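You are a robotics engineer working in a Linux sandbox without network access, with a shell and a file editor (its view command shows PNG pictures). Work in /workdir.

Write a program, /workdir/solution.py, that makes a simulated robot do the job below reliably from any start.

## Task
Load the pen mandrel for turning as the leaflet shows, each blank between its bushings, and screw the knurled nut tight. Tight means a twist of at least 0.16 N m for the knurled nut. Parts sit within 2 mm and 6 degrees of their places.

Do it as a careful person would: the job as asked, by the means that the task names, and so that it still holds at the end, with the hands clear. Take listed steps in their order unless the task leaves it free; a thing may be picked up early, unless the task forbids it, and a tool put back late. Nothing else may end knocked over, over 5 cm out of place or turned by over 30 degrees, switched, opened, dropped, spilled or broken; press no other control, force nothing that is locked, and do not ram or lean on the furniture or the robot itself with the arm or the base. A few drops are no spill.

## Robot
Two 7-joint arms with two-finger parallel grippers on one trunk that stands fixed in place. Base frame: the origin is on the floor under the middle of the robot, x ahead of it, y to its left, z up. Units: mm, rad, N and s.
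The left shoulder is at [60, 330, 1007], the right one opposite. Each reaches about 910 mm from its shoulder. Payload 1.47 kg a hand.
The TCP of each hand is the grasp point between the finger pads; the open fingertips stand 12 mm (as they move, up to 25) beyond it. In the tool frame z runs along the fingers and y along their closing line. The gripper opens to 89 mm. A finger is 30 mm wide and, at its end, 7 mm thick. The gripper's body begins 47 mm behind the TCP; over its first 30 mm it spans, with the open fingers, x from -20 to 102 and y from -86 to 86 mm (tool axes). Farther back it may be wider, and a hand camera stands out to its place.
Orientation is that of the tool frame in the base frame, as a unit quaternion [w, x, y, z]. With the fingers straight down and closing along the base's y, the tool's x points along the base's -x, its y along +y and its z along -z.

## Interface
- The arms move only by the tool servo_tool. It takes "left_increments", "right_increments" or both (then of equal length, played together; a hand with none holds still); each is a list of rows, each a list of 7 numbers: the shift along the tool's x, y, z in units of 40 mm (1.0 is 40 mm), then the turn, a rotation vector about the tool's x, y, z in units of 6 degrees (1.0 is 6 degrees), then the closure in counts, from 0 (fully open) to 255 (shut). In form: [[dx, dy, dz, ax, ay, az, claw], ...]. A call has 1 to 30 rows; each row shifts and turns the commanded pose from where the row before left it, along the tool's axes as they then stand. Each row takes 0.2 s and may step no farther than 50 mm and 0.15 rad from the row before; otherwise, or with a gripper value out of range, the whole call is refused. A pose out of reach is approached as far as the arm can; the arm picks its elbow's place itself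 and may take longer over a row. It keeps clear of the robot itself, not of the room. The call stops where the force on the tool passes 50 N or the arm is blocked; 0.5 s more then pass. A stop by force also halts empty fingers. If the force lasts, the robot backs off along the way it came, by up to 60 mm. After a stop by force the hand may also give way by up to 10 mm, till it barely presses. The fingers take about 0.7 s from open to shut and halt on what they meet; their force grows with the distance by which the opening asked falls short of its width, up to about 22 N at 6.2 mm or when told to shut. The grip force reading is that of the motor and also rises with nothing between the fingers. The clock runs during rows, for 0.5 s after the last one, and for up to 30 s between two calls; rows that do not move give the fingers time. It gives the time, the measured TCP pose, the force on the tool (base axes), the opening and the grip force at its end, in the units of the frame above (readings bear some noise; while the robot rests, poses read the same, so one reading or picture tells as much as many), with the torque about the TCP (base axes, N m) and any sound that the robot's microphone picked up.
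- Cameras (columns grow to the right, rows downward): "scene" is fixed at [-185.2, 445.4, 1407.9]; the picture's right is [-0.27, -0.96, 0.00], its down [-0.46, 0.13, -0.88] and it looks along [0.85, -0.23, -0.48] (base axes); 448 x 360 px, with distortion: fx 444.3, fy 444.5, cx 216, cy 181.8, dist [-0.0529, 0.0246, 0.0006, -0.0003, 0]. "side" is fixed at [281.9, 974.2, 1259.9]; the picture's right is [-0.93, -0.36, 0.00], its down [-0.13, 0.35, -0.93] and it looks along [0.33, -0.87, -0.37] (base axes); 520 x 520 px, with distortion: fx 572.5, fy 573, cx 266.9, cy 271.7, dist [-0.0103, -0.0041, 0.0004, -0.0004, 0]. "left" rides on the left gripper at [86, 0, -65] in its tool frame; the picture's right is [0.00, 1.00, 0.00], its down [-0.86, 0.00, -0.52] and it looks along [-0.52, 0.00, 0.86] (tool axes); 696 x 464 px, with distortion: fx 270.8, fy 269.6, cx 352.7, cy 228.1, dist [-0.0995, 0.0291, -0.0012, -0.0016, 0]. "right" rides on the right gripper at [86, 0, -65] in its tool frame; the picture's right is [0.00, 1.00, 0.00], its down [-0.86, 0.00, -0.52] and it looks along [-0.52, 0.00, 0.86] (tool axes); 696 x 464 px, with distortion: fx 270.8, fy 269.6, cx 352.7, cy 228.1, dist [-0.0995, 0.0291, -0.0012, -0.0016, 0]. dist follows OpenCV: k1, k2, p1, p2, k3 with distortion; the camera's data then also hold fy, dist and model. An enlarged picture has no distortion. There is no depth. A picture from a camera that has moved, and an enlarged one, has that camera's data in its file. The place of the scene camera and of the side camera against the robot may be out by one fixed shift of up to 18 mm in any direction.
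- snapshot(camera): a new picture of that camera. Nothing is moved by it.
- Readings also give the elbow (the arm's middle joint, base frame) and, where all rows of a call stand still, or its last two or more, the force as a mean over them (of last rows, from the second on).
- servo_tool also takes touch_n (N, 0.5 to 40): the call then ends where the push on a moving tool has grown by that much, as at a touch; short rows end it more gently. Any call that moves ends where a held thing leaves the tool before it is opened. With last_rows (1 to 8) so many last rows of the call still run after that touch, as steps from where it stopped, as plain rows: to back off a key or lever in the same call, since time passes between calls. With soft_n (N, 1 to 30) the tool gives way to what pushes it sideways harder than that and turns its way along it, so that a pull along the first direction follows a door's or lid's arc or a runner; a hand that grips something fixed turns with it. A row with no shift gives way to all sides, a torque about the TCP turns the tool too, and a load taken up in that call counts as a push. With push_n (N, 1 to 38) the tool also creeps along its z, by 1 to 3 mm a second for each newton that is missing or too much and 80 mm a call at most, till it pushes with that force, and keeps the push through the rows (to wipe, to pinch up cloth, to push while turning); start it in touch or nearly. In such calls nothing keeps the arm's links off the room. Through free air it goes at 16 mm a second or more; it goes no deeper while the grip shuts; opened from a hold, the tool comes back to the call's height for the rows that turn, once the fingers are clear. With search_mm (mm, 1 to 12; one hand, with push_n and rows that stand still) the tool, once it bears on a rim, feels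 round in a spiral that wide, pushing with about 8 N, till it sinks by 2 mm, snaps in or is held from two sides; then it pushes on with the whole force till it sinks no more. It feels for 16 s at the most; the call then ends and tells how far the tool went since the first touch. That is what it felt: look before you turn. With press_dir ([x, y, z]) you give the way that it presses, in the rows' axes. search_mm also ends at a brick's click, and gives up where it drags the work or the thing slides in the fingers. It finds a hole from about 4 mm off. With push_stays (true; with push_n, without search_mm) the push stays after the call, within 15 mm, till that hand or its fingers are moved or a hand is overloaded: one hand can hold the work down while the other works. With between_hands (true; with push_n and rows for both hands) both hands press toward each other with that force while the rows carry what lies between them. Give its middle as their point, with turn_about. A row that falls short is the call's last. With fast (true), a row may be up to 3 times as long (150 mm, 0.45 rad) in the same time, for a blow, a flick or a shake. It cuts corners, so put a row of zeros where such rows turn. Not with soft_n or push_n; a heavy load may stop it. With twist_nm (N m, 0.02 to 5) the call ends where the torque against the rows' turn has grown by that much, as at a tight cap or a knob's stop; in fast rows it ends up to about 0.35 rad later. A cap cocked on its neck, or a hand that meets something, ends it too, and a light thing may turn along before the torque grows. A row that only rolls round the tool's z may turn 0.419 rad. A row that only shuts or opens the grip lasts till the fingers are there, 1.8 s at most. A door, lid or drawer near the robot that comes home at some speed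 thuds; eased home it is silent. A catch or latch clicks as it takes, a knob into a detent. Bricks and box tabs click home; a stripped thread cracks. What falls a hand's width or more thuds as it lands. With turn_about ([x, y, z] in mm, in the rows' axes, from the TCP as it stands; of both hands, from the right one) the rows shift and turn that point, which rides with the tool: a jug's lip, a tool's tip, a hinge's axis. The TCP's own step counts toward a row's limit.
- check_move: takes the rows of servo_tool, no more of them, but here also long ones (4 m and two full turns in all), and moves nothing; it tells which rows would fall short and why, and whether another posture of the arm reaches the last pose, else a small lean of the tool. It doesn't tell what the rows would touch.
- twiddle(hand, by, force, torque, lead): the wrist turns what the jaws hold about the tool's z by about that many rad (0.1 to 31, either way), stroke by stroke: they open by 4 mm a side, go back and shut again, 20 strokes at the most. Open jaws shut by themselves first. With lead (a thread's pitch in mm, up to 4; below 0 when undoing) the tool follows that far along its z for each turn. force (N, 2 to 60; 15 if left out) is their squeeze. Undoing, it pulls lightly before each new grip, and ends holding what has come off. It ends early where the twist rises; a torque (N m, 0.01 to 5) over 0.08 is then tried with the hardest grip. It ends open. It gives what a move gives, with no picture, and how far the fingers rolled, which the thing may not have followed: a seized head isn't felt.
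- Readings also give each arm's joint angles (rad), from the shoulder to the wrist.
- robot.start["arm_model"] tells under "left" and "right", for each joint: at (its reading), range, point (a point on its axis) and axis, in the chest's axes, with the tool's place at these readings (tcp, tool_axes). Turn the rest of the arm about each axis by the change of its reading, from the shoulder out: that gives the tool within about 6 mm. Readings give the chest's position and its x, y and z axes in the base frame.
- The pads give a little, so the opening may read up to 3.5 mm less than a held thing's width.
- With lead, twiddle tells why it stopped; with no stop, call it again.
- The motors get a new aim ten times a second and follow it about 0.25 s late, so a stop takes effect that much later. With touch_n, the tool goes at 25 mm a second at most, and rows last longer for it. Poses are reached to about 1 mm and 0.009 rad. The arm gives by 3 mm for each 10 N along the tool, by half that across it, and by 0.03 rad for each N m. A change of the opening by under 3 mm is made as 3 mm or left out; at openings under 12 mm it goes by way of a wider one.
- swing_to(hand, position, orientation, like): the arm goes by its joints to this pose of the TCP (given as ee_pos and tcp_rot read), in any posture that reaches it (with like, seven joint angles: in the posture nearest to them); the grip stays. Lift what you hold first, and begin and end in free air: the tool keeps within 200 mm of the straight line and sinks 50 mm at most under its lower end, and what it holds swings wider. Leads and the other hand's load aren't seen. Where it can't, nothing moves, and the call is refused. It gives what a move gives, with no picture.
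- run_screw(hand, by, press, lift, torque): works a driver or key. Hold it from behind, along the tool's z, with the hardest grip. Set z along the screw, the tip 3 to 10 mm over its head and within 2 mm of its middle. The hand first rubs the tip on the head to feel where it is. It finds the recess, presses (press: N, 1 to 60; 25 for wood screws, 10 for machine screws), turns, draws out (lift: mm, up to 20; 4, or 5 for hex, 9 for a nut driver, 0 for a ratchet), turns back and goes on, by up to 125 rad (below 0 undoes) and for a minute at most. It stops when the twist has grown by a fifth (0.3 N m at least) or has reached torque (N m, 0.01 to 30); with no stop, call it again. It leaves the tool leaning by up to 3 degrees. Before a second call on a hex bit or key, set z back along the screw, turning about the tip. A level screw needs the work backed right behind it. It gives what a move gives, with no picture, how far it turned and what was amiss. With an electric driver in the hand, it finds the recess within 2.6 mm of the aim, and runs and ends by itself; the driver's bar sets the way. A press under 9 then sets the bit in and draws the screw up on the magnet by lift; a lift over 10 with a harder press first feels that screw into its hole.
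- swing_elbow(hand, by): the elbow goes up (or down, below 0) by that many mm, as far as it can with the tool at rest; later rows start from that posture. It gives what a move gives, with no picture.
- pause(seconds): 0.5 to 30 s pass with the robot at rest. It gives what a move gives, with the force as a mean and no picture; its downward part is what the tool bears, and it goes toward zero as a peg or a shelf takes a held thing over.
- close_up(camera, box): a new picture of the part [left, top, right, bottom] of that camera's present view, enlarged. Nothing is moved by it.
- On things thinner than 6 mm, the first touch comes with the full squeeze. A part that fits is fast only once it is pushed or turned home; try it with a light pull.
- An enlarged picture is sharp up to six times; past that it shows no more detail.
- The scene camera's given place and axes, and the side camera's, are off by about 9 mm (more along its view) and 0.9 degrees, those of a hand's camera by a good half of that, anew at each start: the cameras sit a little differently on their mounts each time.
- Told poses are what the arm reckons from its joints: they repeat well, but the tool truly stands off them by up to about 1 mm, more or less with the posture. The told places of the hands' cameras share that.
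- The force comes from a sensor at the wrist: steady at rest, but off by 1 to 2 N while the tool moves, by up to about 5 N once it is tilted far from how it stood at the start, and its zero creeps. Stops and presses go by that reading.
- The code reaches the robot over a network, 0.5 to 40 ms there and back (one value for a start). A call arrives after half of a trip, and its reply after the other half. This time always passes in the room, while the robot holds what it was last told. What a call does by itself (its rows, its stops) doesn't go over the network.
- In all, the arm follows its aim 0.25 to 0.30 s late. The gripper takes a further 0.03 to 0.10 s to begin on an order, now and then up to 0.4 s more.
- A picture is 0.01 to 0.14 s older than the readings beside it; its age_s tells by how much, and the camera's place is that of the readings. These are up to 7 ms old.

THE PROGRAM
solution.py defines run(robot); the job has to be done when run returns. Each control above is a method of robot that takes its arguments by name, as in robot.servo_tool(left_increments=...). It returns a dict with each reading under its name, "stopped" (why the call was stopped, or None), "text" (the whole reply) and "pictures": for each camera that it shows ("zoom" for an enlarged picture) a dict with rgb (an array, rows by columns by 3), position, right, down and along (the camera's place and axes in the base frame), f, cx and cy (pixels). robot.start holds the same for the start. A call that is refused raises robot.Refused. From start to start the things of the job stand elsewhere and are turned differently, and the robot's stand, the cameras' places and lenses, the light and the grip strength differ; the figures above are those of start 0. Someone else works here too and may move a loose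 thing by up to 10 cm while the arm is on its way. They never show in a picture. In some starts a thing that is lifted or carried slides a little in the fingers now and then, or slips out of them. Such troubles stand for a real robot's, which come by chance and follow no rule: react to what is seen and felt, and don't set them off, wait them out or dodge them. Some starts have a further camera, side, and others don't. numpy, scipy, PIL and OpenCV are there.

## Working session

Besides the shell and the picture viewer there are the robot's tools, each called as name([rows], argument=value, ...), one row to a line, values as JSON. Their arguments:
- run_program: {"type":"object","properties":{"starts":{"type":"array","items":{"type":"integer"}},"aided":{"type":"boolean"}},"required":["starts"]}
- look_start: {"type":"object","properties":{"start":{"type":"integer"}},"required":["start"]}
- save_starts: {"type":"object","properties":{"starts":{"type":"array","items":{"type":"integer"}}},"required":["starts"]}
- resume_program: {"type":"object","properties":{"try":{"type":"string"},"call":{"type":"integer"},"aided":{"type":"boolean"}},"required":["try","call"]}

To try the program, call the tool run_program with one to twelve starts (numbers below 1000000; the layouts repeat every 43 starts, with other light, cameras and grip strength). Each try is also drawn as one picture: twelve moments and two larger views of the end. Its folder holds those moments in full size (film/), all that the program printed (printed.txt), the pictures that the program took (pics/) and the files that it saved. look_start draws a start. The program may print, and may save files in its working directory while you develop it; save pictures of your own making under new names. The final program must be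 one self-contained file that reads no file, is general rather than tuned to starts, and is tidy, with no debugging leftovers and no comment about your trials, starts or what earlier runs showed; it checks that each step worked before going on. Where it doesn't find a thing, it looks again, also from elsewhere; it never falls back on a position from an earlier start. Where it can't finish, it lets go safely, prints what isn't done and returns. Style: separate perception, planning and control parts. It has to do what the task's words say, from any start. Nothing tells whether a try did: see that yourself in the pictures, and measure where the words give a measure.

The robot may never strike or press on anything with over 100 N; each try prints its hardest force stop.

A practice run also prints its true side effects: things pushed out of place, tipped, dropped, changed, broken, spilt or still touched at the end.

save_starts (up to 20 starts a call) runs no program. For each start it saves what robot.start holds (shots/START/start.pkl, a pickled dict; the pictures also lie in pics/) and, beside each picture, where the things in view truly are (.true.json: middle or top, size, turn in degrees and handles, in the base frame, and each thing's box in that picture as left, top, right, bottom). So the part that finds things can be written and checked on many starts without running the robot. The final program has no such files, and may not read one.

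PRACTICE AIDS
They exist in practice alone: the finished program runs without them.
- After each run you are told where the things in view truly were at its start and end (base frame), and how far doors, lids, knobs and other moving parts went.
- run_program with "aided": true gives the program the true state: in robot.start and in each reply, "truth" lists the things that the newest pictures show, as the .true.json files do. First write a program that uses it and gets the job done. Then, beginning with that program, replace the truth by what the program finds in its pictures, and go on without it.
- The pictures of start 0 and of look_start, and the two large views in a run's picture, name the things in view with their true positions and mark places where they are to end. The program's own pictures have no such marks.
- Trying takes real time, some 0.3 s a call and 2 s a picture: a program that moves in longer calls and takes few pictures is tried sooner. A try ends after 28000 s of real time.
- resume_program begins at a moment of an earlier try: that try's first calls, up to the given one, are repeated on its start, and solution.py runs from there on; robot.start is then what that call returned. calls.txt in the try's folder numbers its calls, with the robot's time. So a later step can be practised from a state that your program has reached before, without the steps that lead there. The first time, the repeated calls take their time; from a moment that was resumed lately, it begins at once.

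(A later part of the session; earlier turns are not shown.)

```bash
cd /workdir && cat src/50_control.py src/52_observer.py src/54_handler.py
```

```text
# ======================================================================================
# Control
# ======================================================================================

def quaternion_matrix(q):
    w, vector = q[0], np.array(q[1:], float)
    size = np.linalg.norm(vector)
    return rotation(vector / max(size, 1e-9) * 2 * np.arctan2(size, w))


def matrix_quaternion(R):
    vector = rotation_vector(R)
    angle = np.linalg.norm(vector)
    return [float(np.cos(angle / 2)), *(vector / max(angle, 1e-9) * np.sin(angle / 2)).tolist()]


class Arm:
    """One arm with its gripper and camera."""
    ROW_SHIFT, ROW_TURN = 40.0, deg(6)     # the units of servo_tool's rows

    def __init__(self, robot, side):
        self.robot, self.side = robot, side
        self.chain = Chain(robot.start["arm_model"][side], robot.start["chest position"], robot.start["chest axes"])
        self.lens = {key: value for key, value in robot.start["pictures"][side].items() if key != "rgb"}
        self.size = np.array(np.shape(robot.start["pictures"][side]["rgb"])[1::-1])
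        self.mount = np.zeros(6)
        self.claw = 0
        self.read(robot.start)
        self.aim = self.pose

    def read(self, reply):
        def value(name):
            return np.array(reply[f"{self.side}_{name}"], float)
        self.reply = reply
        self.pose = Pose(value("ee_pos"), quaternion_matrix(value("tcp_rot")))
        self.joints, self.opening = value("joint angles"), float(value("opening"))
        self.force = value("mean force" if f"{self.side}_mean force" in reply else "ft_force")
        self.torque = value("torque")

    def call(self, control, **arguments):
        """A control other than servo_tool that may move this arm."""
        self.read(getattr(self.robot, control)(hand=self.side, **arguments))
        self.aim = self.pose
        return self.reply

    # ---- motion

    def rows(self, waypoints, step, turn):
        rows, last = [], self.aim
        for pose in waypoints:
            shift, spin = pose.p - last.p, rotation_vector(last.R.T @ pose.R)
            count = int(max(1, np.ceil(np.linalg.norm(shift) / step), np.ceil(np.linalg.norm(spin) / turn)))
            for k in range(count):
                axes = last.R @ rotation(spin * k / count)
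                rows.append([*(axes.T @ shift / count / self.ROW_SHIFT).tolist(), *(spin / count / self.ROW_TURN).tolist(), self.claw])
            last = pose
        return rows

    def play(self, rows, **options):
        """Runs the rows; True if none was stopped or fell short."""
        for first in range(0, len(rows), 30):
            self.read(self.robot.servo_tool(**{f"{self.side}_increments": rows[first:first + 30]}, **options))
            if self.reply["stopped"] or any("out of reach" in key for key in self.reply):
                return False
        return True

    def move(self, *waypoints, step=40.0, turn=0.13, **options):
        """Straight through the waypoints; True if the last was reached without a stop."""
        still = [] if options else [[0.0] * 6 + [self.claw]]
        arrived = self.play(self.rows(waypoints, step, turn) + still, **options)
        self.aim = waypoints[-1] if arrived else self.pose
        return arrived

    def can_follow(self, *waypoints):
        reply = self.robot.check_move(**{f"{self.side}_increments": self.rows(waypoints, 200.0, 0.8)})
        return not any("fall short" in key for key in reply)

    def swing(self, pose, joints, splits=0):
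        """By the joints to a pose in free air, if need be half the way at a time; True if the arm got there."""
        try:
            self.call("swing_to", position=pose.p.tolist(), orientation=matrix_quaternion(pose.R), like=joints.tolist())
            return not self.reply["stopped"] and np.linalg.norm(self.pose.p - pose.p) < 10
        except self.robot.Refused:
            if np.linalg.norm(self.pose.p - pose.p) < 80 and np.abs(self.joints - joints).max() < 0.7:
                return self.move(pose)
        halfway = (self.joints + joints) / 2
        via = Pose((self.pose.p + pose.p) / 2, self.chain.forward(halfway)[2].R)
        halfway = self.chain.solve(via, halfway) if splits else None
        return halfway is not None and self.swing(via, halfway, splits - 1) and self.swing(pose, joints, splits - 1)

    def travel(self, pose, joints=None):
        """To a pose high in free air with the elbow up, if need be by way of a relaxed posture; True if the arm got there."""
        joints = self.chain.solve(pose) if joints is None else joints
        if joints is None:
            return False
        arrived = self.swing(pose, joints, 3)
        for anchor in ((self.pose.p + pose.p) / 2, pose.p, self.chain.shoulder + EX):
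            way = self.chain.outward(anchor)
            via = Pose(self.chain.shoulder + 480 * heading(way) + 130 * UP, facing(way, deg(15)))
            relaxed = None if arrived else self.chain.solve(via)
            if relaxed is not None:
                arrived = self.swing(via, relaxed, 2) and self.swing(pose, joints, 3)
        if arrived:
            self.raise_elbow(joints)
        return arrived

    def raise_elbow(self, joints):
        """To where it would be with these joint angles, if it has sunk below that."""
        sag = 0 if joints is None else self.chain.forward(joints)[0][3, 2] - self.chain.forward(self.joints)[0][3, 2]
        if sag > 15:
            self.call("swing_elbow", by=float(sag))

    def park(self):
        """Out of the way, in front of its own shoulder."""
        return self.travel(Pose(self.chain.shoulder + [250, 0, 165], facing(0, 0)))

    def settle(self, target, tolerance=0.35):
        """To the target in free air, correcting sideways misses."""
        for _ in range(4):
            if not self.move(target.shifted(3 * UP), target):
                return False
            miss = self.pose.p - target.p
            if np.hypot(miss[0], miss[1]) < tolerance:
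                break
            self.aim = Pose(self.pose.p, self.pose.R if np.linalg.norm(miss) > 1.5 else self.aim.R)
        return True

    def feel_down(self, push):
        """Presses straight down, feeling round for a hole where it meets a rim."""
        self.play([[0.0] * 6 + [self.claw]] * 2, push_n=push, search_mm=3, press_dir=(self.pose.R.T @ -UP).tolist())
        self.aim = Pose(self.pose.p, self.aim.R)

    def set_opening(self, opening):
        self.claw = int(np.clip(round(255 * (1 - opening / FULL_OPENING)), 0, 255))
        self.play([[0.0] * 6 + [self.claw]] * 2)

    # ---- pictures

    def blinds(self):
        return [Box(self.pose @ box.pose, box.half + 1.5) for box in finger_boxes(self.opening)]

    def snapshot(self):
        return Picture(self.robot.snapshot(camera=self.side)["pictures"][self.side])

    def enlarge(self, middle, zoom):
        half = self.size / zoom / 2
        middle = np.clip(middle, half, self.size - half)
        reply = self.robot.close_up(camera=self.side, box=[*(middle - half).tolist(), *(middle + half).tolist()])
        return Picture(reply["pictures"]["zoom"], self.mount, self.blinds())

    def close_up(self, point, zoom):
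        """An enlarged picture about a point, as near to its middle as the camera's view allows."""
        camera = self.pose @ CAMERA_IN_TOOL
        view = dict(self.lens, rgb=np.zeros((1, 1, 3)), position=camera.p, **dict(zip(("right", "down", "along"), camera.R.T)))
        return self.enlarge(Picture(view, self.mount).project(point), zoom)

    def look_at(self, point, size):
        """A close-up that just takes in a thing of that size."""
        distance = np.linalg.norm((self.pose @ CAMERA_IN_TOOL).p - point)
        return self.close_up(point, np.clip(self.size[1] / self.lens["f"] * distance / size, 1.2, 6.0))

    def mosaic(self):
        """Four enlarged pictures that together show what lies ahead of the fingers."""
        return [self.enlarge(self.size * share, 2.5) for share in grid([0.31, 0.69], [0.2, 0.56])]


class Observer:
    """Carries the hand's camera about, high over the bench, to learn what is where."""
    # (azimuth, tilt, slant) in degrees of the views that fix the mandrel and the camera's mounting
    MANDREL_VIEWS = ((0, 20, -5), (60, 40, 5), (0, 50, 8), (-60, 40, 5), (-60, 0, -10), (60, 0, -10))
    # stations in the mandrel's frame: each further survey takes the next set
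    STATIONS = (((190, -40), (0, -40), (-190, -40)),
                ((240, -10), (90, -90), (-90, 10), (-260, -70)),
                ((230, -100), (80, 20), (-100, -100), (-330, -10)))

    def __init__(self, arm):
        self.arm, self.surveys, self.finder = arm, 0, None
        self.unconfirmed = {}   # the survey's score for each part that has not been looked at since

    def look_round(self):
        """Wide pictures of all that lies before the arm."""
        arm, pictures = self.arm, []
        for azimuth in deg([-30, 0, 30]):
            if arm.travel(Pose(arm.chain.shoulder + 400 * heading(azimuth) + 150 * UP, facing(azimuth, deg(45)))):
                pictures.append(arm.snapshot())
        arm.park()
        return pictures

    def measure_mandrel(self, guess):
        """Its pose, with y pointing away from the robot; None if it is not there."""
        arm, outward, sightings = self.arm, self.arm.chain.outward(guess.p), []
        for azimuth, tilt, slant in deg(self.MANDREL_VIEWS):
            if arm.travel(viewpoint(guess.p, 400, outward + azimuth, tilt, slant)):
                picture = arm.close_up(guess.p + 50 * UP, 3)
                pose = fit_mandrel(picture, guess, 16 if sightings else 26)
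                if pose:
                    sightings.append((picture, pose))
                    guess = yawed(pose.p, pose.yaw)
        if len(sightings) < 4:
            return None
        mandrel, arm.mount = calibrate(sightings, self.finger_anchors(guess))
        return yawed(mandrel.p, mandrel.yaw + np.pi * (mandrel.R[:, 1] @ heading(outward) < 0))

    def finger_anchors(self, mandrel):
        """Where the fingertips are and where they show, seen against the bench."""
        arm = self.arm
        arm.travel(viewpoint(mandrel.p, 400, arm.chain.outward(mandrel.p), deg(45), deg(8)))
        arm.set_opening(50)
        picture, fingers, tool = Picture(arm.close_up(arm.pose.to_world([0, 0, 8]), 2.2).shot), Fingers(arm.opening), arm.pose
        arm.set_opening(FULL_OPENING)
        seen, score = fit_fingers(picture, fingers, tool)
        return [(picture, tool.to_world(fingers.landmarks), seen.to_world(fingers.landmarks))] if score > 0.6 else []

    def stand(self, planner, poses):
        """To the first of the poses that the arm can take; False if there is none."""
        for pose in poses:
            joints = planner.posture(pose)
            if joints is not None and self.arm.travel(pose, joints):
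                return True
        return False

    def survey(self, planner):
        """Finds the fixtures and the parts that are not yet on the rod."""
        arm, scene, views = self.arm, planner.scene, []
        rear = azimuth_of(scene.mandrel.R[:, 1])
        arm.set_opening(FULL_OPENING)
        for u, v in self.STATIONS[self.surveys % len(self.STATIONS)]:
            spot = scene.mandrel.to_world([u, v, 0])
            aside = wrap(arm.chain.outward(spot) - rear)
            if self.stand(planner, (viewpoint(spot, 395, rear + share * aside, deg(24), slant)
                                    for share, slant in ((0, 0), (0.5, 0), (1, 0), (1, 0.2)))):
                views.append(arm.mosaic())
        self.surveys += 1
        if not views:
            raise Trouble("the bench could not be looked over")
        survey = Survey(views, scene)
        found = find_fixtures(survey)
        scene.fixtures = found + [old for old in scene.fixtures if all(old.model is not new.model for new in found)]
        scene.bare, self.finder = survey.bare_places(), PartFinder(survey)
        sightings = self.finder.find_all(STACK[scene.loaded:])
        scene.parts = [sighting.part for sighting in sightings]
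        self.unconfirmed = {sighting.part: sighting.score for sighting in sightings}

    def vouch_for(self, part):
        """Notes a part that the hand has just set down: it is there, but may have rolled."""
        self.unconfirmed[part] = 1.0

    def confirm(self, planner, part):
        """Whether the part is there; one that was unclear or does not stand upright is inspected first."""
        score = self.unconfirmed.pop(part, None)
        if score is None or (score > PartFinder.SURE and part.lean < deg(5)):
            return True
        return self.inspect(planner, part) or score > PartFinder.SURE

    def inspect(self, planner, part):
        """Looks at a part from several sides; True if it is made out, its pose then brought up to date."""
        arm, place, pictures = self.arm, part.pose.p, []
        outward = arm.chain.outward(place)
        arm.set_opening(FULL_OPENING)
        for aside, slant in deg(((-60, 25), (0, 5), (60, 25))):
            if self.stand(planner, (viewpoint(place, 390 / np.cos(slant + more), outward + share * aside, slant + more + deg(25), slant + more)
                                    for share, more in ((1, 0), (0.6, 0.15), (0.3, 0.3)))):
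                pictures.append(arm.look_at(place, part.kind.diagonal + 50))
                pictures[-1].blinds = [*pictures[-1].blinds, *planner.scene.rod_blinds()]
        others = [other.solid() for other in planner.scene.parts if other is not part]
        sighting = self.finder.identify(part.kind, [place], lambda _: pictures, others, enough=0.6)
        if sighting.score > PartFinder.LIKELY:
            part.pose = sighting.part.pose
        return sighting.score > PartFinder.LIKELY

    def next_on_rod(self, planner):
        """How far over its seat the next part of the stack sits; None if it is not on the rod."""
        arm, scene = self.arm, planner.scene
        kind, outward = STACK[scene.loaded], arm.chain.outward(scene.tip)
        for aside in deg([0, 25]):
            if self.stand(planner, [viewpoint(scene.tip, 300, outward + aside, deg(62), deg(50))]):
                height, score = on_rod(scene, arm.look_at(scene.seat(scene.loaded).p + 5 * UP, kind.diagonal + 40))
                if score > 0.41:
                    return height
        return None


class Handler:
    """Takes parts, and puts them on the bench or the rod. Each visit begins and ends at the height of travel."""
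    TORQUE = 0.24   # N m, half as much again as the nut needs
    EMPTY = 5.0     # an opening less than any part leaves

    def __init__(self, arm, planner):
        self.arm, self.planner, self.scene = arm, planner, planner.scene
        self.hold, self.tip = None, planner.scene.tip
        self.way_out = []   # poses that lead from where the hand is back to the height of travel

    @property
    def held_pose(self):
        return self.arm.pose @ self.hold.pose

    def check_hold(self):
        if self.hold and self.arm.opening < self.EMPTY:
            name, self.hold = self.hold.kind.name, None
            raise Trouble(f"the {name} slipped out of the fingers")

    def go(self, *waypoints, **options):
        """A move that is not meant to meet anything."""
        arrived = self.arm.move(*waypoints, **options)
        self.check_hold()
        if not arrived:
            raise Trouble(f"the hand was held up: {self.arm.reply['stopped'] or 'out of reach'}")

    def touch_down(self, depth, force, step=2.0):
        """Straight down by that much at most; True if something was touched."""
        arrived = self.arm.move(self.arm.aim.shifted(-depth * UP), step=step, touch_n=force)
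        self.check_hold()
        return not arrived

    def descend(self, stance):
        """Through free air to the top of the stance's way, and down it."""
        arrived = self.arm.travel(stance.way[0], stance.joints)
        self.check_hold()
        if not arrived:
            self.planner.failures.append(stance.tool)
            raise Trouble("the arm found no way there")
        self.way_out = stance.way[::-1]
        if stance.way[1:]:
            self.go(*stance.way[1:], step=30)

    def rise(self):
        """Straight up as far as the arm can, and along the way out to the height of travel."""
        arm = self.arm
        way, self.way_out = [pose.at_height(max(pose.p[2], arm.aim.p[2])) for pose in self.way_out], []
        upward = [arm.aim.at_height(pose.p[2]) for pose in way[:1]]
        for waypoints in (upward + way, upward + way, way):
            if not waypoints or arm.move(*waypoints, step=30):
                break

    @contextmanager
    def visit(self, stance):
        """Down to over the stance, and back up afterwards, whatever has happened."""
        try:
            self.descend(stance)
            yield
        finally:
            self.rise()

    def let_go(self, opening):
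        self.hold = None
        self.arm.set_opening(opening)

    def look_at_hold(self, also=None):
        """Measures how the part now sits between the fingers, in a picture that takes in the point `also`."""
        arm, kind, expected = self.arm, self.hold.kind, self.held_pose
        middle = expected.p if also is None else (expected.p + also) / 2
        picture = arm.look_at(middle, kind.diagonal + 24 + (0 if also is None else kind.radius + 14))
        self.hold = replace(self.hold, pose=arm.pose.inverse() @ between_fingers(kind, expected, arm.pose, picture))
        return picture

    # ---- the bench

    def shift(self, part, transfer):
        """Carries the transfer out; False if the part rests otherwise than was thought, and nothing was done."""
        self.arm.set_opening(transfer.taking.opening)
        with self.visit(transfer.taking):
            if not self.take(part, transfer.taking):
                return False
            put = self.thread if transfer.threads else self.set_down
            put(self.carry(transfer))
        return True

    def take(self, part, stance):
        """Looks at the part, brings its pose up to date and closes on it; False if the stance does not suit that pose."""
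        kind, planned = part.kind, Part(part.kind, stance.part_pose)
        self.go(stance.tool.shifted((kind.length + 25) * UP))
        picture = self.arm.look_at(planned.pose.p, kind.diagonal + 30)
        seen = resting(planned, picture, 6)
        other_way = Sighting(None, 0.0) if kind.reversible else resting(overturned(planned), picture, 6)
        if max(seen.score, other_way.score) < 0.2:
            raise Trouble(f"the {kind.name} is no longer where it was")
        if other_way.score > 1.15 * seen.score:
            part.pose = other_way.part.pose
            return False
        part.pose = seen.part.pose
        tool = stance.hold.tool_for(part.pose)
        if np.linalg.norm(tool.p - stance.tool.p) > 4 or turn_between(tool.R, stance.tool.R) > deg(8):
            return False
        self.grasp(part, Stance(stance.hold, tool, stance.opening, stance.cost))
        self.scene.parts.remove(part)
        return True

    def grasp(self, part, stance):
        arm, width, over = self.arm, stance.hold.width, part.kind.length + 5
        arm.settle(stance.tool.shifted(over * UP))
        if self.touch_down(over, 4, step=5):
            if arm.pose.p[2] > stance.tool.p[2] + 4.5:
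                self.planner.failures.append(stance.tool)
                raise Trouble(f"the fingers met something on their way to the {part.kind.name}")
            arm.move(arm.aim.shifted(UP))
        arm.set_opening(width + 4)
        arm.set_opening(0)
        if not (self.EMPTY if stance.hold.loose else width - 3.5) < arm.opening < width + 2:
            self.planner.failures.append(stance.tool)
            arm.set_opening(max(stance.opening, arm.opening + 5))
            raise Trouble(f"the fingers did not close on the {part.kind.name}")
        self.hold = replace(stance.hold, pose=arm.pose.inverse() @ part.pose)

    def carry(self, transfer):
        """Brings the held part over its new place, low where there is room so that it has not far to fall;
        gives the stance in which to let go of it."""
        arm, routes = self.arm, self.planner.low_routes(self.hold, self.arm.aim, self.arm.joints, transfer)
        routes = ((route, placing) for route, placing in routes if arm.can_follow(*route, placing.tool, *placing.way[::-1]))
        route, placing = next(routes, (None, transfer.placing))
        self.go(arm.aim.shifted(20 * UP), step=5)
        if route is None:
            self.rise()
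            self.check_hold()
            self.descend(placing)
        else:
            start, end, *climb = route
            self.way_out = [end.shifted(70 * UP), *climb, *placing.way[::-1]]
            self.go(start, start, end, end, *climb, step=30)
            self.way_out = placing.way[::-1]
            arm.raise_elbow(arm.chain.solve(arm.pose, arm.joints))
        return placing

    def set_down(self, stance):
        """Leaves the held part on the bench."""
        kind, target = self.hold.kind, stance.part_pose
        self.go(stance.tool.shifted(40 * UP))
        if not self.hold.loose:
            self.look_at_hold()
        tool = self.hold.tool_for(target)
        self.go(tool.shifted(35 * UP), tool.shifted(12 * UP), step=15)
        self.touch_down(20 + stance.drop, 3)
        self.let_go(stance.opening)
        self.scene.parts.append(Part(kind, kind.rested(target.p, self.scene.bench, toppled(target.R))))

    # ---- the rod

    def line_up(self, stance):
        """Brings the part upright just over the rod, by sight; gives the stance for the hold as it now is."""
        scene, kind, seating = self.scene, self.hold.kind, self.planner.seating
        spin, solids = stance.part_pose.yaw - scene.mandrel.yaw, scene.solids()
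        for _ in range(3):
            self.go(stance.over(self.tip, 10, kind.radius + 14))
            tip, score = find_tip(self.look_at_hold(also=self.tip), scene.mandrel, 4.0)
            self.tip = tip if score > 0.5 else self.tip
            stance = seating(self.hold, spin, solids) or seating(self.hold, spin, solids, room=0.0)
            if stance is None:
                raise Trouble(f"the {kind.name} has slid too far in the fingers")
            if turn_between(stance.tool.R, self.arm.pose.R) < deg(3):
                break
        self.go(stance.over(self.tip, 12))
        self.arm.settle(stance.over(self.tip, 4))
        self.check_hold()
        return stance

    def over_goal(self):
        return self.held_pose.p[2] - self.scene.goal().p[2]

    def feel_down(self):
        self.arm.feel_down(6)
        self.check_hold()

    def enter(self):
        """Down onto the rod's end; True if the rod has gone into the bore."""
        if self.touch_down(13, 4):
            self.feel_down()
        lower_end = self.held_pose.to_world([0, 0, -self.hold.kind.length / 2])
        if self.hold.kind is NUT:
            return flat_distance(lower_end, self.tip) < 2.5 and -6 < lower_end[2] - self.tip[2] < 7
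        return lower_end[2] < self.tip[2] - 6

    def thread(self, stance):
        """Slips the held part over the rod, down to its seat, and lets go; the nut is left on the rod's end."""
        for _ in range(3):
            stance = self.line_up(stance)
            if self.enter():
                break
            self.go(self.arm.aim.shifted(15 * UP), step=10)
        else:
            raise Trouble(f"the {self.hold.kind.name} does not go onto the rod")
        if self.hold.kind is not NUT:
            self.slide_down(stance.drop)
        self.let_go(stance.opening)

    def slide_down(self, drop):
        """Along the rod till the part is `drop` over its seat, or home."""
        arm, free = self.arm, self.over_goal() - (drop or 12)
        if free > 2:
            arm.move(arm.aim.shifted(-free * UP), step=15, soft_n=3)
            arm.aim = Pose(arm.pose.p, arm.aim.R)
            self.check_hold()
        if not drop and self.over_goal() > 1:
            self.touch_down(self.over_goal() + 4, 5)
            if self.over_goal() > 2:
                self.feel_down()

    def reseat(self, part, stance):
        """Takes hold of a part that is caught on the rod, and works it home."""
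        self.arm.set_opening(stance.opening)
        with self.visit(stance):
            self.go(stance.tool.shifted((part.kind.length + 15) * UP))
            self.grasp(part, stance)
            self.feel_down()
            self.let_go(stance.opening)

    def tighten(self, stance):
        """Turns the nut down till the twist has risen to the torque twice running."""
        arm, stops = self.arm, 0
        tool = stance.tool.shifted((self.tip - self.scene.tip))
        arm.set_opening(stance.opening)
        with self.visit(stance):
            arm.settle(tool.shifted(25 * UP))
            if self.touch_down(25, 4, step=5):
                raise Trouble("the fingers met something on their way to the nut")
            for _ in range(8):
                stopped = arm.call("twiddle", by=20, lead=Mandrel.PITCH, torque=self.TORQUE)["stopped"] or ""
                stops = stops + 1 if "torque asked" in stopped else 0
                if stops == 2 or "hold nothing" in stopped:
                    break
            arm.set_opening(stance.opening)
        if stops < 2:
            raise Trouble("the nut does not come tight")
```

```bash
cd /workdir && cat src/00_head.py src/10_geometry.py src/20_models.py
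```

```text
"""Load a pen mandrel as its leaflet shows and screw the knurled nut tight.

The leaflet's order, from the collar up: spacer, steel bushing (step up), long blank,
brass bushing, short blank, black bushing (step down), spacer, knurled nut (boss down).

Sections: geometry, the kit and the hand as models, perception, planning, control, the job.
Units are mm, rad and N, in the robot's base frame unless a name says otherwise.
"""
from contextlib import contextmanager
from dataclasses import dataclass, field, replace
from functools import cached_property, lru_cache, partial, reduce
from itertools import product

import cv2
import numpy as np
from scipy import ndimage
from scipy.optimize import least_squares
from scipy.spatial import KDTree


class Trouble(Exception):
    """A step did not work out."""


# ======================================================================================
# Geometry
# ======================================================================================

EX, EY, UP = np.eye(3)
deg = np.radians


def unit(v):
    v = np.asarray(v, float)
    return v / np.linalg.norm(v, axis=-1, keepdims=True)


def wrap(angle, period=2 * np.pi):
    """The angle brought into -period/2 .. period/2."""
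    return (angle + period / 2) % period - period / 2


def rotation(vector):
    return cv2.Rodrigues(np.asarray(vector, float))[0]


def rotation_vector(matrix):
    return cv2.Rodrigues(np.ascontiguousarray(matrix))[0].ravel()


def turn_between(a, b):
    return float(np.linalg.norm(rotation_vector(a.T @ b)))


def heading(azimuth):
    return np.array([np.cos(azimuth), np.sin(azimuth), 0.0])


def azimuth_of(v):
    return float(np.arctan2(v[1], v[0]))


def flat_distance(a, b):
    return float(np.hypot(a[0] - b[0], a[1] - b[1]))


def grid(*axes):
    """All combinations of the given values, one a row."""
    return np.stack(np.meshgrid(*axes, indexing="ij"), -1).reshape(-1, len(axes)).astype(float)


def span(half, step):
    return np.arange(-np.floor(half / step), np.floor(half / step) + 0.5) * step


class Pose:
    """A place p and axes R (as columns)."""

    def __init__(self, p, R=None):
        self.p = np.array(p, float)
        self.R = np.eye(3) if R is None else np.array(R, float)

    def __matmul__(self, other):
        return Pose(self.p + self.R @ other.p, self.R @ other.R)

    def inverse(self):
        return Pose(-self.R.T @ self.p, self.R.T)

    def to_world(self, points):
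        return np.asarray(points, float) @ self.R.T + self.p

    def to_local(self, points):
        return (np.asarray(points, float) - self.p) @ self.R

    def coordinates(self, points):
        """The points' local x, y and z, each as an array of its own."""
        flat = self.R.T @ np.reshape(points, (-1, 3)).T - (self.p @ self.R)[:, None]
        return flat.reshape(3, *np.shape(points)[:-1])

    def shifted(self, shift):
        return Pose(self.p + shift, self.R)

    def at_height(self, z):
        return Pose([self.p[0], self.p[1], z], self.R)

    def nudged(self, change, axes=np.eye(3)):
        """Shifted by change[:3] and turned about its own origin by change[3:], both in `axes`."""
        return Pose(self.p + axes @ change[:3], rotation(axes @ change[3:]) @ self.R)

    def toward(self, other, share):
        return self.nudged(share * np.r_[other.p - self.p, rotation_vector(other.R @ self.R.T)])

    @property
    def yaw(self):
        return azimuth_of(self.R[:, 0])


FLIP = Pose([0, 0, 0], rotation(np.pi * EX))


def yawed(p, yaw):
    return Pose(p, rotation(yaw * UP))


def along(route, step):
    """Poses on the straight legs between those of the route, so close that a hand moves by about `step` between them."""
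    yield route[0]
    for a, b in zip(route, route[1:]):
        count = int(np.ceil((np.linalg.norm(b.p - a.p) + 150 * turn_between(a.R, b.R)) / step))
        yield from (a.toward(b, (k + 1) / count) for k in range(count))


def beyond(overs):
    """The signed distance from a solid, given how far the points lie beyond its faces in each direction."""
    return np.sqrt(sum(np.maximum(over, 0) ** 2 for over in overs)) + np.minimum(reduce(np.maximum, overs), 0)


class Box:
    def __init__(self, pose, half):
        self.pose, self.half = pose, np.array(half, float)

    @classmethod
    def between(cls, low, high):
        low, high = np.minimum(low, high), np.maximum(low, high)
        return cls(Pose((low + high) / 2), (high - low) / 2)

    def placed(self, pose):
        return Box(pose @ self.pose, self.half)

    def distance(self, points):
        """Signed distance of the points from the surface."""
        return beyond([np.abs(along) - half for along, half in zip(self.pose.coordinates(points), self.half)])

    def hides(self, points, eye):
        """Which of the points have this box between themselves and the eye."""
        start = self.pose.to_local(eye)
        way = self.pose.to_local(points) - start + 1e-9
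        a, b = (-self.half - start) / way, (self.half - start) / way
        enter, leave = np.minimum(a, b).max(-1), np.maximum(a, b).min(-1)
        return (enter < leave) & (leave > 0) & (enter < 1)

    def surface(self, step):
        ticks = [np.linspace(-h, h, int(np.ceil(2 * h / step)) + 1) for h in self.half]
        points = grid(*ticks)
        return self.pose.to_world(points[(np.abs(points) > self.half - 1e-6).any(1)])


class Cylinder:
    """Round about the z axis of its pose, which lies in its middle."""

    def __init__(self, pose, radius, half_length):
        self.pose, self.half = pose, np.array([radius, radius, half_length], float)

    def placed(self, pose):
        return Cylinder(pose @ self.pose, self.half[0], self.half[2])

    def distance(self, points):
        x, y, z = self.pose.coordinates(points)
        return beyond([np.sqrt(x * x + y * y) - self.half[0], np.abs(z) - self.half[2]])


def circle(radius, z, count, centre=(0, 0)):
    """Points on a level circle, and their tangents."""
    a = (np.arange(count) + 0.5) * 2 * np.pi / count
    points = np.stack([centre[0] + radius * np.cos(a), centre[1] + radius * np.sin(a), np.full(count, z)], 1)
    return points, np.stack([-np.sin(a), np.cos(a), np.zeros(count)], 1)


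def segment(a, b, count):
    """Points on a straight line, and their tangents."""
    a, b = np.array(a, float), np.array(b, float)
    share = (np.arange(count)[:, None] + 0.5) / count
    return a + share * (b - a), np.tile(unit(b - a), (count, 1))


def rectangle(half_x, half_y, z, step):
    corners = [(half_x, half_y, z), (-half_x, half_y, z), (-half_x, -half_y, z), (half_x, -half_y, z)]
    return joined(segment(a, b, max(2, round(np.linalg.norm(np.subtract(a, b)) / step)))
                  for a, b in zip(corners, corners[1:] + corners[:1]))


def flanks(radius, z0, z1, eye, count):
    """The two outlines of an upright cylinder as seen from the eye."""
    distance = np.hypot(eye[0], eye[1])
    if distance < 1.5 * radius:
        return np.zeros((0, 3)), np.zeros((0, 3))
    ends = [radius * heading(azimuth_of(eye) + side * np.arccos(radius / distance)) for side in (-1, 1)]
    return joined(segment(end + z0 * UP, end + z1 * UP, count) for end in ends)


def joined(curves):
    points, tangents = zip(*curves)
    return np.concatenate(points), np.concatenate(tangents)


# ======================================================================================
# Models: the kit and the hand
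# ======================================================================================

BENCH_HEIGHT = 730.0    # only where the search begins; heights are then taken from the mandrel


class Shade:
    """Ranges of lightness, warmth and yellowness, all measured against the colour of the bench."""
    SOFTNESS = np.array([0.25, 0.04, 0.035], np.float32)

    def __init__(self, *ranges):
        self.ranges = np.array(ranges, np.float32)

    def match(self, tones):
        """From 0 to 1, how well the tones fit any of the ranges."""
        return np.max([np.clip(1 + np.minimum(tones - low, high - tones) / self.SOFTNESS, 0, 1).prod(-1)
                       for low, high in self.ranges.transpose(0, 2, 1)], axis=0)


BLUE = Shade([(-0.9, 0.6), (-0.06, 0.04), (-0.03, 0.03)])
DARK_WOOD = Shade([(-0.6, 0.7), (0.24, 0.38), (-0.03, 0.06)])
ORANGE_WOOD = Shade([(-0.4, 1.0), (0.33, 0.58), (0.04, 0.25)], [(0.45, 1.2), (0.2, 0.5), (0.02, 0.3)])
PALE_WOOD = Shade([(-0.7, 0.7), (0.28, 0.40), (0.06, 0.13)])
RED_WOOD = Shade([(-1.6, 0.2), (0.22, 0.60), (-0.80, -0.12)])
WHITE = Shade([(-0.05, 1.2), (0.10, 0.20), (-0.04, 0.04)])
PAPER = Shade([(0.0, 1.2), (0.11, 0.26), (-0.05, 0.05)])
STEEL = Shade([(-0.45, 0.9), (0.12, 0.25), (-0.05, 0.03)])
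BLACK = Shade([(-2.5, -0.6), (0.06, 0.27), (-0.06, 0.04)], [(-0.6, -0.25), (0.08, 0.19), (-0.05, 0.03)])
BRASS = Shade([(-1.6, 1.0), (0.25, 1.2), (0.19, 1.5)], [(0.55, 1.2), (0.14, 0.22), (0.05, 1.0)])


@dataclass(frozen=True, eq=False)
class Kind:
    """A kind of part. Its frame lies in its middle, with z pointing up once it is on the mandrel."""
    name: str
    shade: Shade
    barrels: tuple      # (radius or half width, from z, to z), z from the lower end
    bore: float
    rims: tuple         # (radius, z) of the circles that show as edges
    band: tuple         # (from z, to z) of the stretch that the fingers hold and that the stack bears on
    square: bool = False
    reversible: bool = True

    @property
    def length(self):
        return self.barrels[-1][2]

    @property
    def radius(self):
        return max(barrel[0] for barrel in self.barrels)

    @property
    def diagonal(self):
        return float(np.hypot(self.length, 2 * self.radius))

    def level(self, z):
        """A height above the lower end as a z in the part's frame."""
        return z - self.length / 2

    def solid(self):
        if self.square:
            return Box(Pose([0, 0, 0]), [self.radius, self.radius, self.length / 2])
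        return Cylinder(Pose([0, 0, 0]), self.radius, self.length / 2)

    def contains(self, points, skin=0.25):
        r, z = np.hypot(points[..., 0], points[..., 1]), points[..., 2] + self.length / 2
        across = np.abs(points[..., :2]).max(-1) if self.square else r
        inside = np.zeros(r.shape, bool)
        for radius, z0, z1 in self.barrels:
            inside |= (across < radius - skin) & (z > z0 + skin) & (z < z1 - skin)
        return inside & (r > self.bore + skin)

    def unhidden(self, points, eye):
        steps = np.geomspace(0.5, self.length + 2 * self.radius, 28)[:, None, None]
        return ~self.contains(points + steps * unit(eye - points)).any(0)

    def skin(self, eye):
        """Points on the surface that shows from the eye, in the part's frame."""
        rings = []
        for radius, z0, z1 in self.barrels:
            around = rectangle(radius, radius, 0, 5.0)[0] if self.square else circle(radius, 0, 20)[0]
            rings += [around + self.level(z) * UP for z in np.arange(z0 + 1, z1, 4.0 if self.square else 2.0)]
            rings += [circle((radius + self.bore) / 2, self.level(z), 20)[0] for z in (z0, z1)]
        points = np.vstack(rings)
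        return points[self.unhidden(points, eye)]

    def extent(self, direction):
        """How far it reaches from its middle in a direction of its own frame."""
        x, y, z = direction
        across = abs(x) + abs(y) if self.square else np.hypot(x, y)
        return max(radius * across + z * self.level(end) for radius, *ends in self.barrels for end in ends)

    def rested(self, place, floor, R):
        """Its pose with these axes, on a floor at that place."""
        return Pose([place[0], place[1], floor + self.extent(-R[2])], R)

    def edges(self, eye, step):
        """Points and tangents of the edges that show from the eye, in the part's frame."""
        curves = [circle(r, self.level(z), max(10, round(2 * np.pi * r / step))) for r, z in self.rims]
        for radius, z0, z1 in self.barrels:
            z0, z1, count = self.level(z0), self.level(z1), max(2, round((z1 - z0) / step))
            if self.square:
                curves += [rectangle(radius, radius, z, step) for z in (z0, z1)]
                curves += [segment((x, y, z0), (x, y, z1), count) for x, y in grid([-radius, radius], [-radius, radius])]
            else:
                curves.append(flanks(radius, z0, z1, eye, count))
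        points, tangents = joined(curves)
        seen = self.unhidden(points, eye)
        return points[seen], tangents[seen]


SPACER = Kind("spacer", WHITE, ((7.5, 0, 14),), 4.2,
              ((7.5, 0.3), (7.5, 13.7), (4.2, 0.7), (4.2, 13.3)), (0, 14))
STEEL_BUSHING = Kind("steel bushing", STEEL, ((7, 0, 12), (5.7, 12, 17), (5.1, 17, 19)), 4.3,
                     ((7, 0.3), (7, 11.6), (5.1, 19), (4.45, 19), (4.3, 0.4)), (0, 12), reversible=False)
BRASS_BUSHING = Kind("brass bushing", BRASS, ((5.1, 0, 2), (5.7, 2, 7), (8.5, 7, 19), (5.7, 19, 24), (5.1, 24, 26)), 4.3,
                     ((5.1, 0), (4.45, 0), (8.5, 7.4), (8.5, 18.6), (5.1, 26), (4.45, 26)), (7, 19))
BLACK_BUSHING = Kind("black bushing", BLACK, ((5.1, 0, 2), (5.7, 2, 7), (8, 7, 19)), 4.3,
                     ((5.1, 0), (4.45, 0), (8, 7.3), (8, 18.7), (4.3, 18.6)), (7, 19), reversible=False)
LONG_BLANK = Kind("long blank", RED_WOOD, ((11, 0, 58),), 6.1, ((6.4, 0), (6.05, 0.3), (6.05, 57.7), (6.4, 58)), (0, 58), square=True)
SHORT_BLANK = Kind("short blank", PALE_WOOD, ((11, 0, 48),), 6.1, ((6.4, 0), (6.05, 0.3), (6.05, 47.7), (6.4, 48)), (0, 48), square=True)
NUT = Kind("knurled nut", BRASS, ((7.5, 0, 4), (12.8, 4, 15)), 4.3,
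           ((7.5, 0), (4.3, 0), (12.1, 4), (12.8, 4.8), (12.8, 14.2), (12.1, 15), (4.35, 15)), (4, 15), reversible=False)

STACK = (SPACER, STEEL_BUSHING, LONG_BLANK, BRASS_BUSHING, SHORT_BLANK, BLACK_BUSHING, SPACER, NUT)
KINDS = tuple(dict.fromkeys(STACK))


class Mandrel:
    """Its frame lies on the base's top, under the rod, with x along the base's long side."""
    BASE = (60.0, 40.0)
    BASE_THICKNESS = 18.0
    SCREWS = grid([-48, 48], [-28, 28], [0])
    SCREW_RADIUS = 4.0
    FLANGE = (16.0, 4.0)
    COLLAR = (11.0, 16.0)
    ROD_RADIUS = 4.0
    TIP = (3.0, 193.4)
    PITCH = 1.25
    LANDMARKS = np.vstack([SCREWS, [0, 0, TIP[1]]])

    @classmethod
    def edges(cls, eye, step):
        curves = [rectangle(*cls.BASE, -0.5, 3 * step), circle(*cls.FLANGE, round(50 / step)), circle(*cls.TIP, round(40 / step))]
        curves += [circle(cls.SCREW_RADIUS, 0, round(25 / step), screw[:2]) for screw in cls.SCREWS]
        return joined(curves)


class RodTip:
    """The rod's flat end, in a frame at its middle."""

    @staticmethod
    def edges(eye, step):
        return circle(Mandrel.TIP[0], 0, 48)


@dataclass(frozen=True, eq=False)
class Slab:
    """A kind of oblong fixture. Its frame lies in the middle of its top."""
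    shade: Shade
    half: tuple
    height: float
    pegs: tuple = ()
    peg_radius: float = 0.0
    PEG_HEIGHT = 11.0

    def edges(self, eye, step):
        pegs = [circle(self.peg_radius, self.PEG_HEIGHT, 10, peg) for peg in self.pegs]
        return joined([rectangle(*self.half, -0.5, 3 * step)] + pegs)

    def body(self):
        return Box(Pose(-self.height / 2 * UP), [*self.half, self.height / 2])

    def solids(self):
        return [self.body()] + [upright_cylinder(np.r_[peg, 0], self.peg_radius, self.PEG_HEIGHT) for peg in self.pegs]


BUSHING_BOARD = Slab(DARK_WOOD, (73.0, 48.0), 15.0, tuple(grid([-50, 0, 50], [-26, 26])), 3.2)
BLANK_STAND = Slab(DARK_WOOD, (58.0, 30.0), 15.0, tuple(grid([-30, 30], [0])), 4.5)
KIT_TRAY = Slab(ORANGE_WOOD, (105.0, 145.0), 36.0)


class Leaflet:
    """Its frame lies in the middle of its foot, with y pointing behind it."""
    HALF_WIDTH, LENGTH, LEAN = 210.0, 282.0, deg(20)

    @classmethod
    def solids(cls):
        sheet = Box(Pose([0, 10, cls.LENGTH / 2]), [cls.HALF_WIDTH + 15, 14, cls.LENGTH / 2 + 5])
        return [sheet.placed(Pose([0, 0, 0], rotation(-cls.LEAN * EX))), Box(Pose([0, 145, 130]), [cls.HALF_WIDTH + 15, 60, 135])]


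class Wall:
    """Its frame lies on its face, with x pointing into it."""

    @staticmethod
    def solids():
        return [Box(Pose([200, 0, 0]), [200, 2000, 2000])]


@dataclass(eq=False)
class Fixture:
    model: object
    pose: Pose

    def solids(self):
        return [solid.placed(self.pose) for solid in self.model.solids()]


@dataclass(eq=False)
class Part:
    kind: Kind
    pose: Pose

    @property
    def axis(self):
        return self.pose.R[:, 2]

    @property
    def lean(self):
        return float(np.arccos(np.clip(self.axis[2], -1, 1)))

    def solid(self):
        return self.kind.solid().placed(self.pose)


def upright_cylinder(foot, radius, height):
    return Cylinder(Pose(foot + height / 2 * UP), radius, height / 2)


@dataclass
class Scene:
    """What is known of the bench."""
    mandrel: Pose
    fixtures: list = field(default_factory=list)    # boards, tray and leaflet
    parts: list = field(default_factory=list)       # the loose parts
    bare: np.ndarray = None                         # places where the bench is bare
    loaded: int = 0                                 # how many parts of STACK are on the rod

    @property
    def bench(self):
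        return self.mandrel.p[2] - Mandrel.BASE_THICKNESS

    @property
    def tip(self):
        return self.mandrel.to_world(Mandrel.LANDMARKS[-1])

    def seat(self, index):
        """The pose of STACK[index] on the loaded mandrel."""
        kind = STACK[index]
        below = Mandrel.COLLAR[1] + sum(other.band[1] - other.band[0] for other in STACK[:index])
        return self.mandrel.shifted((below - kind.level(0 if kind is NUT else kind.band[0])) * UP)

    def goal(self):
        """Where the next part is to be let go: on its seat, but the nut on the rod's end."""
        seat = self.seat(self.loaded)
        return seat.at_height(self.tip[2] + NUT.length / 2) if STACK[self.loaded] is NUT else seat

    def base(self):
        half = Mandrel.BASE_THICKNESS / 2
        return Box(self.mandrel.shifted(-half * UP), [*Mandrel.BASE, half])

    def column(self):
        """The room that the rod takes up, with all that goes on it."""
        return upright_cylinder(self.mandrel.p, Mandrel.FLANGE[0], Mandrel.TIP[1])

    def rod_blinds(self):
        """Boxes round the rod and what is on it."""
        boxes = [Box.between([-6, -6, 0], [6, 6, Mandrel.TIP[1] + 2]).placed(self.mandrel)]
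        for index, kind in enumerate(STACK[:self.loaded]):
            boxes.append(Box(self.seat(index), np.add([kind.radius, kind.radius, kind.length / 2], 1.5)))
        return boxes

    def platforms(self):
        """The boxes on whose tops a part may rest."""
        return [self.base()] + [fixture.solids()[0] for fixture in self.fixtures if isinstance(fixture.model, Slab)]

    def floors(self, point, reach):
        """The heights of the surfaces within reach of the point on which a part may rest."""
        boxes = self.platforms()
        gaps = [float((np.abs(box.pose.to_local(point)) - box.half)[:2].max()) for box in boxes]
        heights = [box.pose.p[2] + box.half[2] for box, gap in zip(boxes, gaps) if gap < reach]
        return sorted(set(heights + [self.bench] * (min(gaps) > -reach)))

    def fixed_solids(self):
        """All but the loose parts; the bench comes first."""
        foot = self.mandrel.p
        solids = [Box(Pose([foot[0], foot[1], self.bench - 100]), [1500, 1500, 100]), self.base()]
        solids += [upright_cylinder(foot, *size) for size in (Mandrel.FLANGE, Mandrel.COLLAR, (Mandrel.ROD_RADIUS, Mandrel.TIP[1]))]
        solids += [Part(STACK[index], self.seat(index)).solid() for index in range(self.loaded)]
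        return solids + [solid for fixture in self.fixtures for solid in fixture.solids()]

    def solids(self, without=None):
        return self.fixed_solids() + [part.solid() for part in self.parts if part is not without]


FULL_OPENING = 88.8
FINGER_HALF_WIDTH = 15.0
CAMERA_IN_TOOL = Pose([86, 0, -65], np.array([[0, 1, 0], [-0.857, 0, -0.515], [-0.515, 0, 0.857]]).T)


def fingertip_reach(opening):
    """How far the fingertips stand beyond the TCP; they swing on 55 mm links."""
    sideways = 35.5 - (FULL_OPENING - opening) / 2
    return float(np.sqrt(55.0 ** 2 - sideways ** 2) - 30.0)


def finger_boxes(opening):
    """Pads, their backs and the linkage, in the tool frame."""
    tip, gap, boxes = fingertip_reach(opening), opening / 2, []
    for side in (-1, 1):
        knuckle, elbow = np.array([0, side * (gap + 11), tip - 49]), np.array([0, side * (51 + 0.75 * gap), tip - 76 - 0.3 * gap])
        link = Pose((knuckle + elbow) / 2, rotation(np.arctan2(*(elbow - knuckle)[:0:-1]) * EX))
        boxes += [Box.between([-15, side * gap, tip - 40], [15, side * (gap + 7), tip]),
                  Box.between([-8.5, side * (gap + 7), tip - 45], [8.5, side * (gap + 13.5), tip - 8]),
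                  Box.between([-16, side * (gap + 3), -50], [16, side * (gap + 18), tip - 38]),
                  Box(link, [8, np.linalg.norm(elbow - knuckle) / 2 + 3, 8])]
    return boxes


class Fingers:
    """The edges of the fingers that the hand's camera sees at that opening, in the tool frame."""

    def __init__(self, opening):
        self.gap, self.tip = opening / 2, fingertip_reach(opening)
        self.landmarks = grid([-FINGER_HALF_WIDTH, FINGER_HALF_WIDTH], [0], [self.tip])

    def edges(self, eye, step):
        lines = (((15, 6.7, -37), (15, 6.7, -3), 24), ((14.5, 2.2, -0.9), (14.5, 6, -0.9), 8), ((11, 0, -0.3), (-11, 0, -0.3), 16),
                 ((-15.9, 0, -4), (-15.9, 0, -34), 16), ((15, 2.2, -38.6), (15, 6, -38.6), 8))
        origin = np.array([0, self.gap, self.tip])
        return joined(segment((origin + a) * [1, side, 1], (origin + b) * [1, side, 1], count) for a, b, count in lines for side in (-1, 1))


def body_points():
    """Points on the gripper's tapering body, in the tool frame."""
    rings = [Box.between([-18, -48, -48], [18, 48, -47]).surface(8.0), Box.between([-59, -17, -122], [-34, 17, -86]).surface(7.0),
             Box.between([-14, 38, -195], [14, 55, -160]).surface(8.0)]
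    for z in np.arange(-52.0, -170.0, -8.0):
        half_x, half_y, corner = (np.interp(-z, [50, 85, 160], sizes) for sizes in ([22, 28, 38], [54, 54, 41], [10, 16, 34]))
        around = circle(1.0, 0, 40)[0]
        flat = rectangle(half_x - corner, half_y - corner, 0, 7.0)[0]
        rings.append(np.sign(around) * [half_x - corner, half_y - corner, 0] + corner * around + z * UP)
        rings.append(flat + corner * np.sign(flat) * (np.abs(flat) > np.array([half_x, half_y, corner + 1]) - corner - 1e-6) + z * UP)
    return np.vstack(rings)


CAMERA_BOXES = (Box(Pose([96, 0, -84], rotation(deg(-28) * EY)), [14, 12, 13]),
                Box(Pose([60, 0, -109], rotation(deg(-33) * EY)), [30, 10, 6]))


def facing(azimuth, tilt):
    """Tool axes with the camera's side toward the azimuth and the fingers swung from straight down toward it."""
    return rotation(azimuth * UP) @ rotation(-tilt * EY) @ np.diag([1.0, -1.0, -1.0])
```

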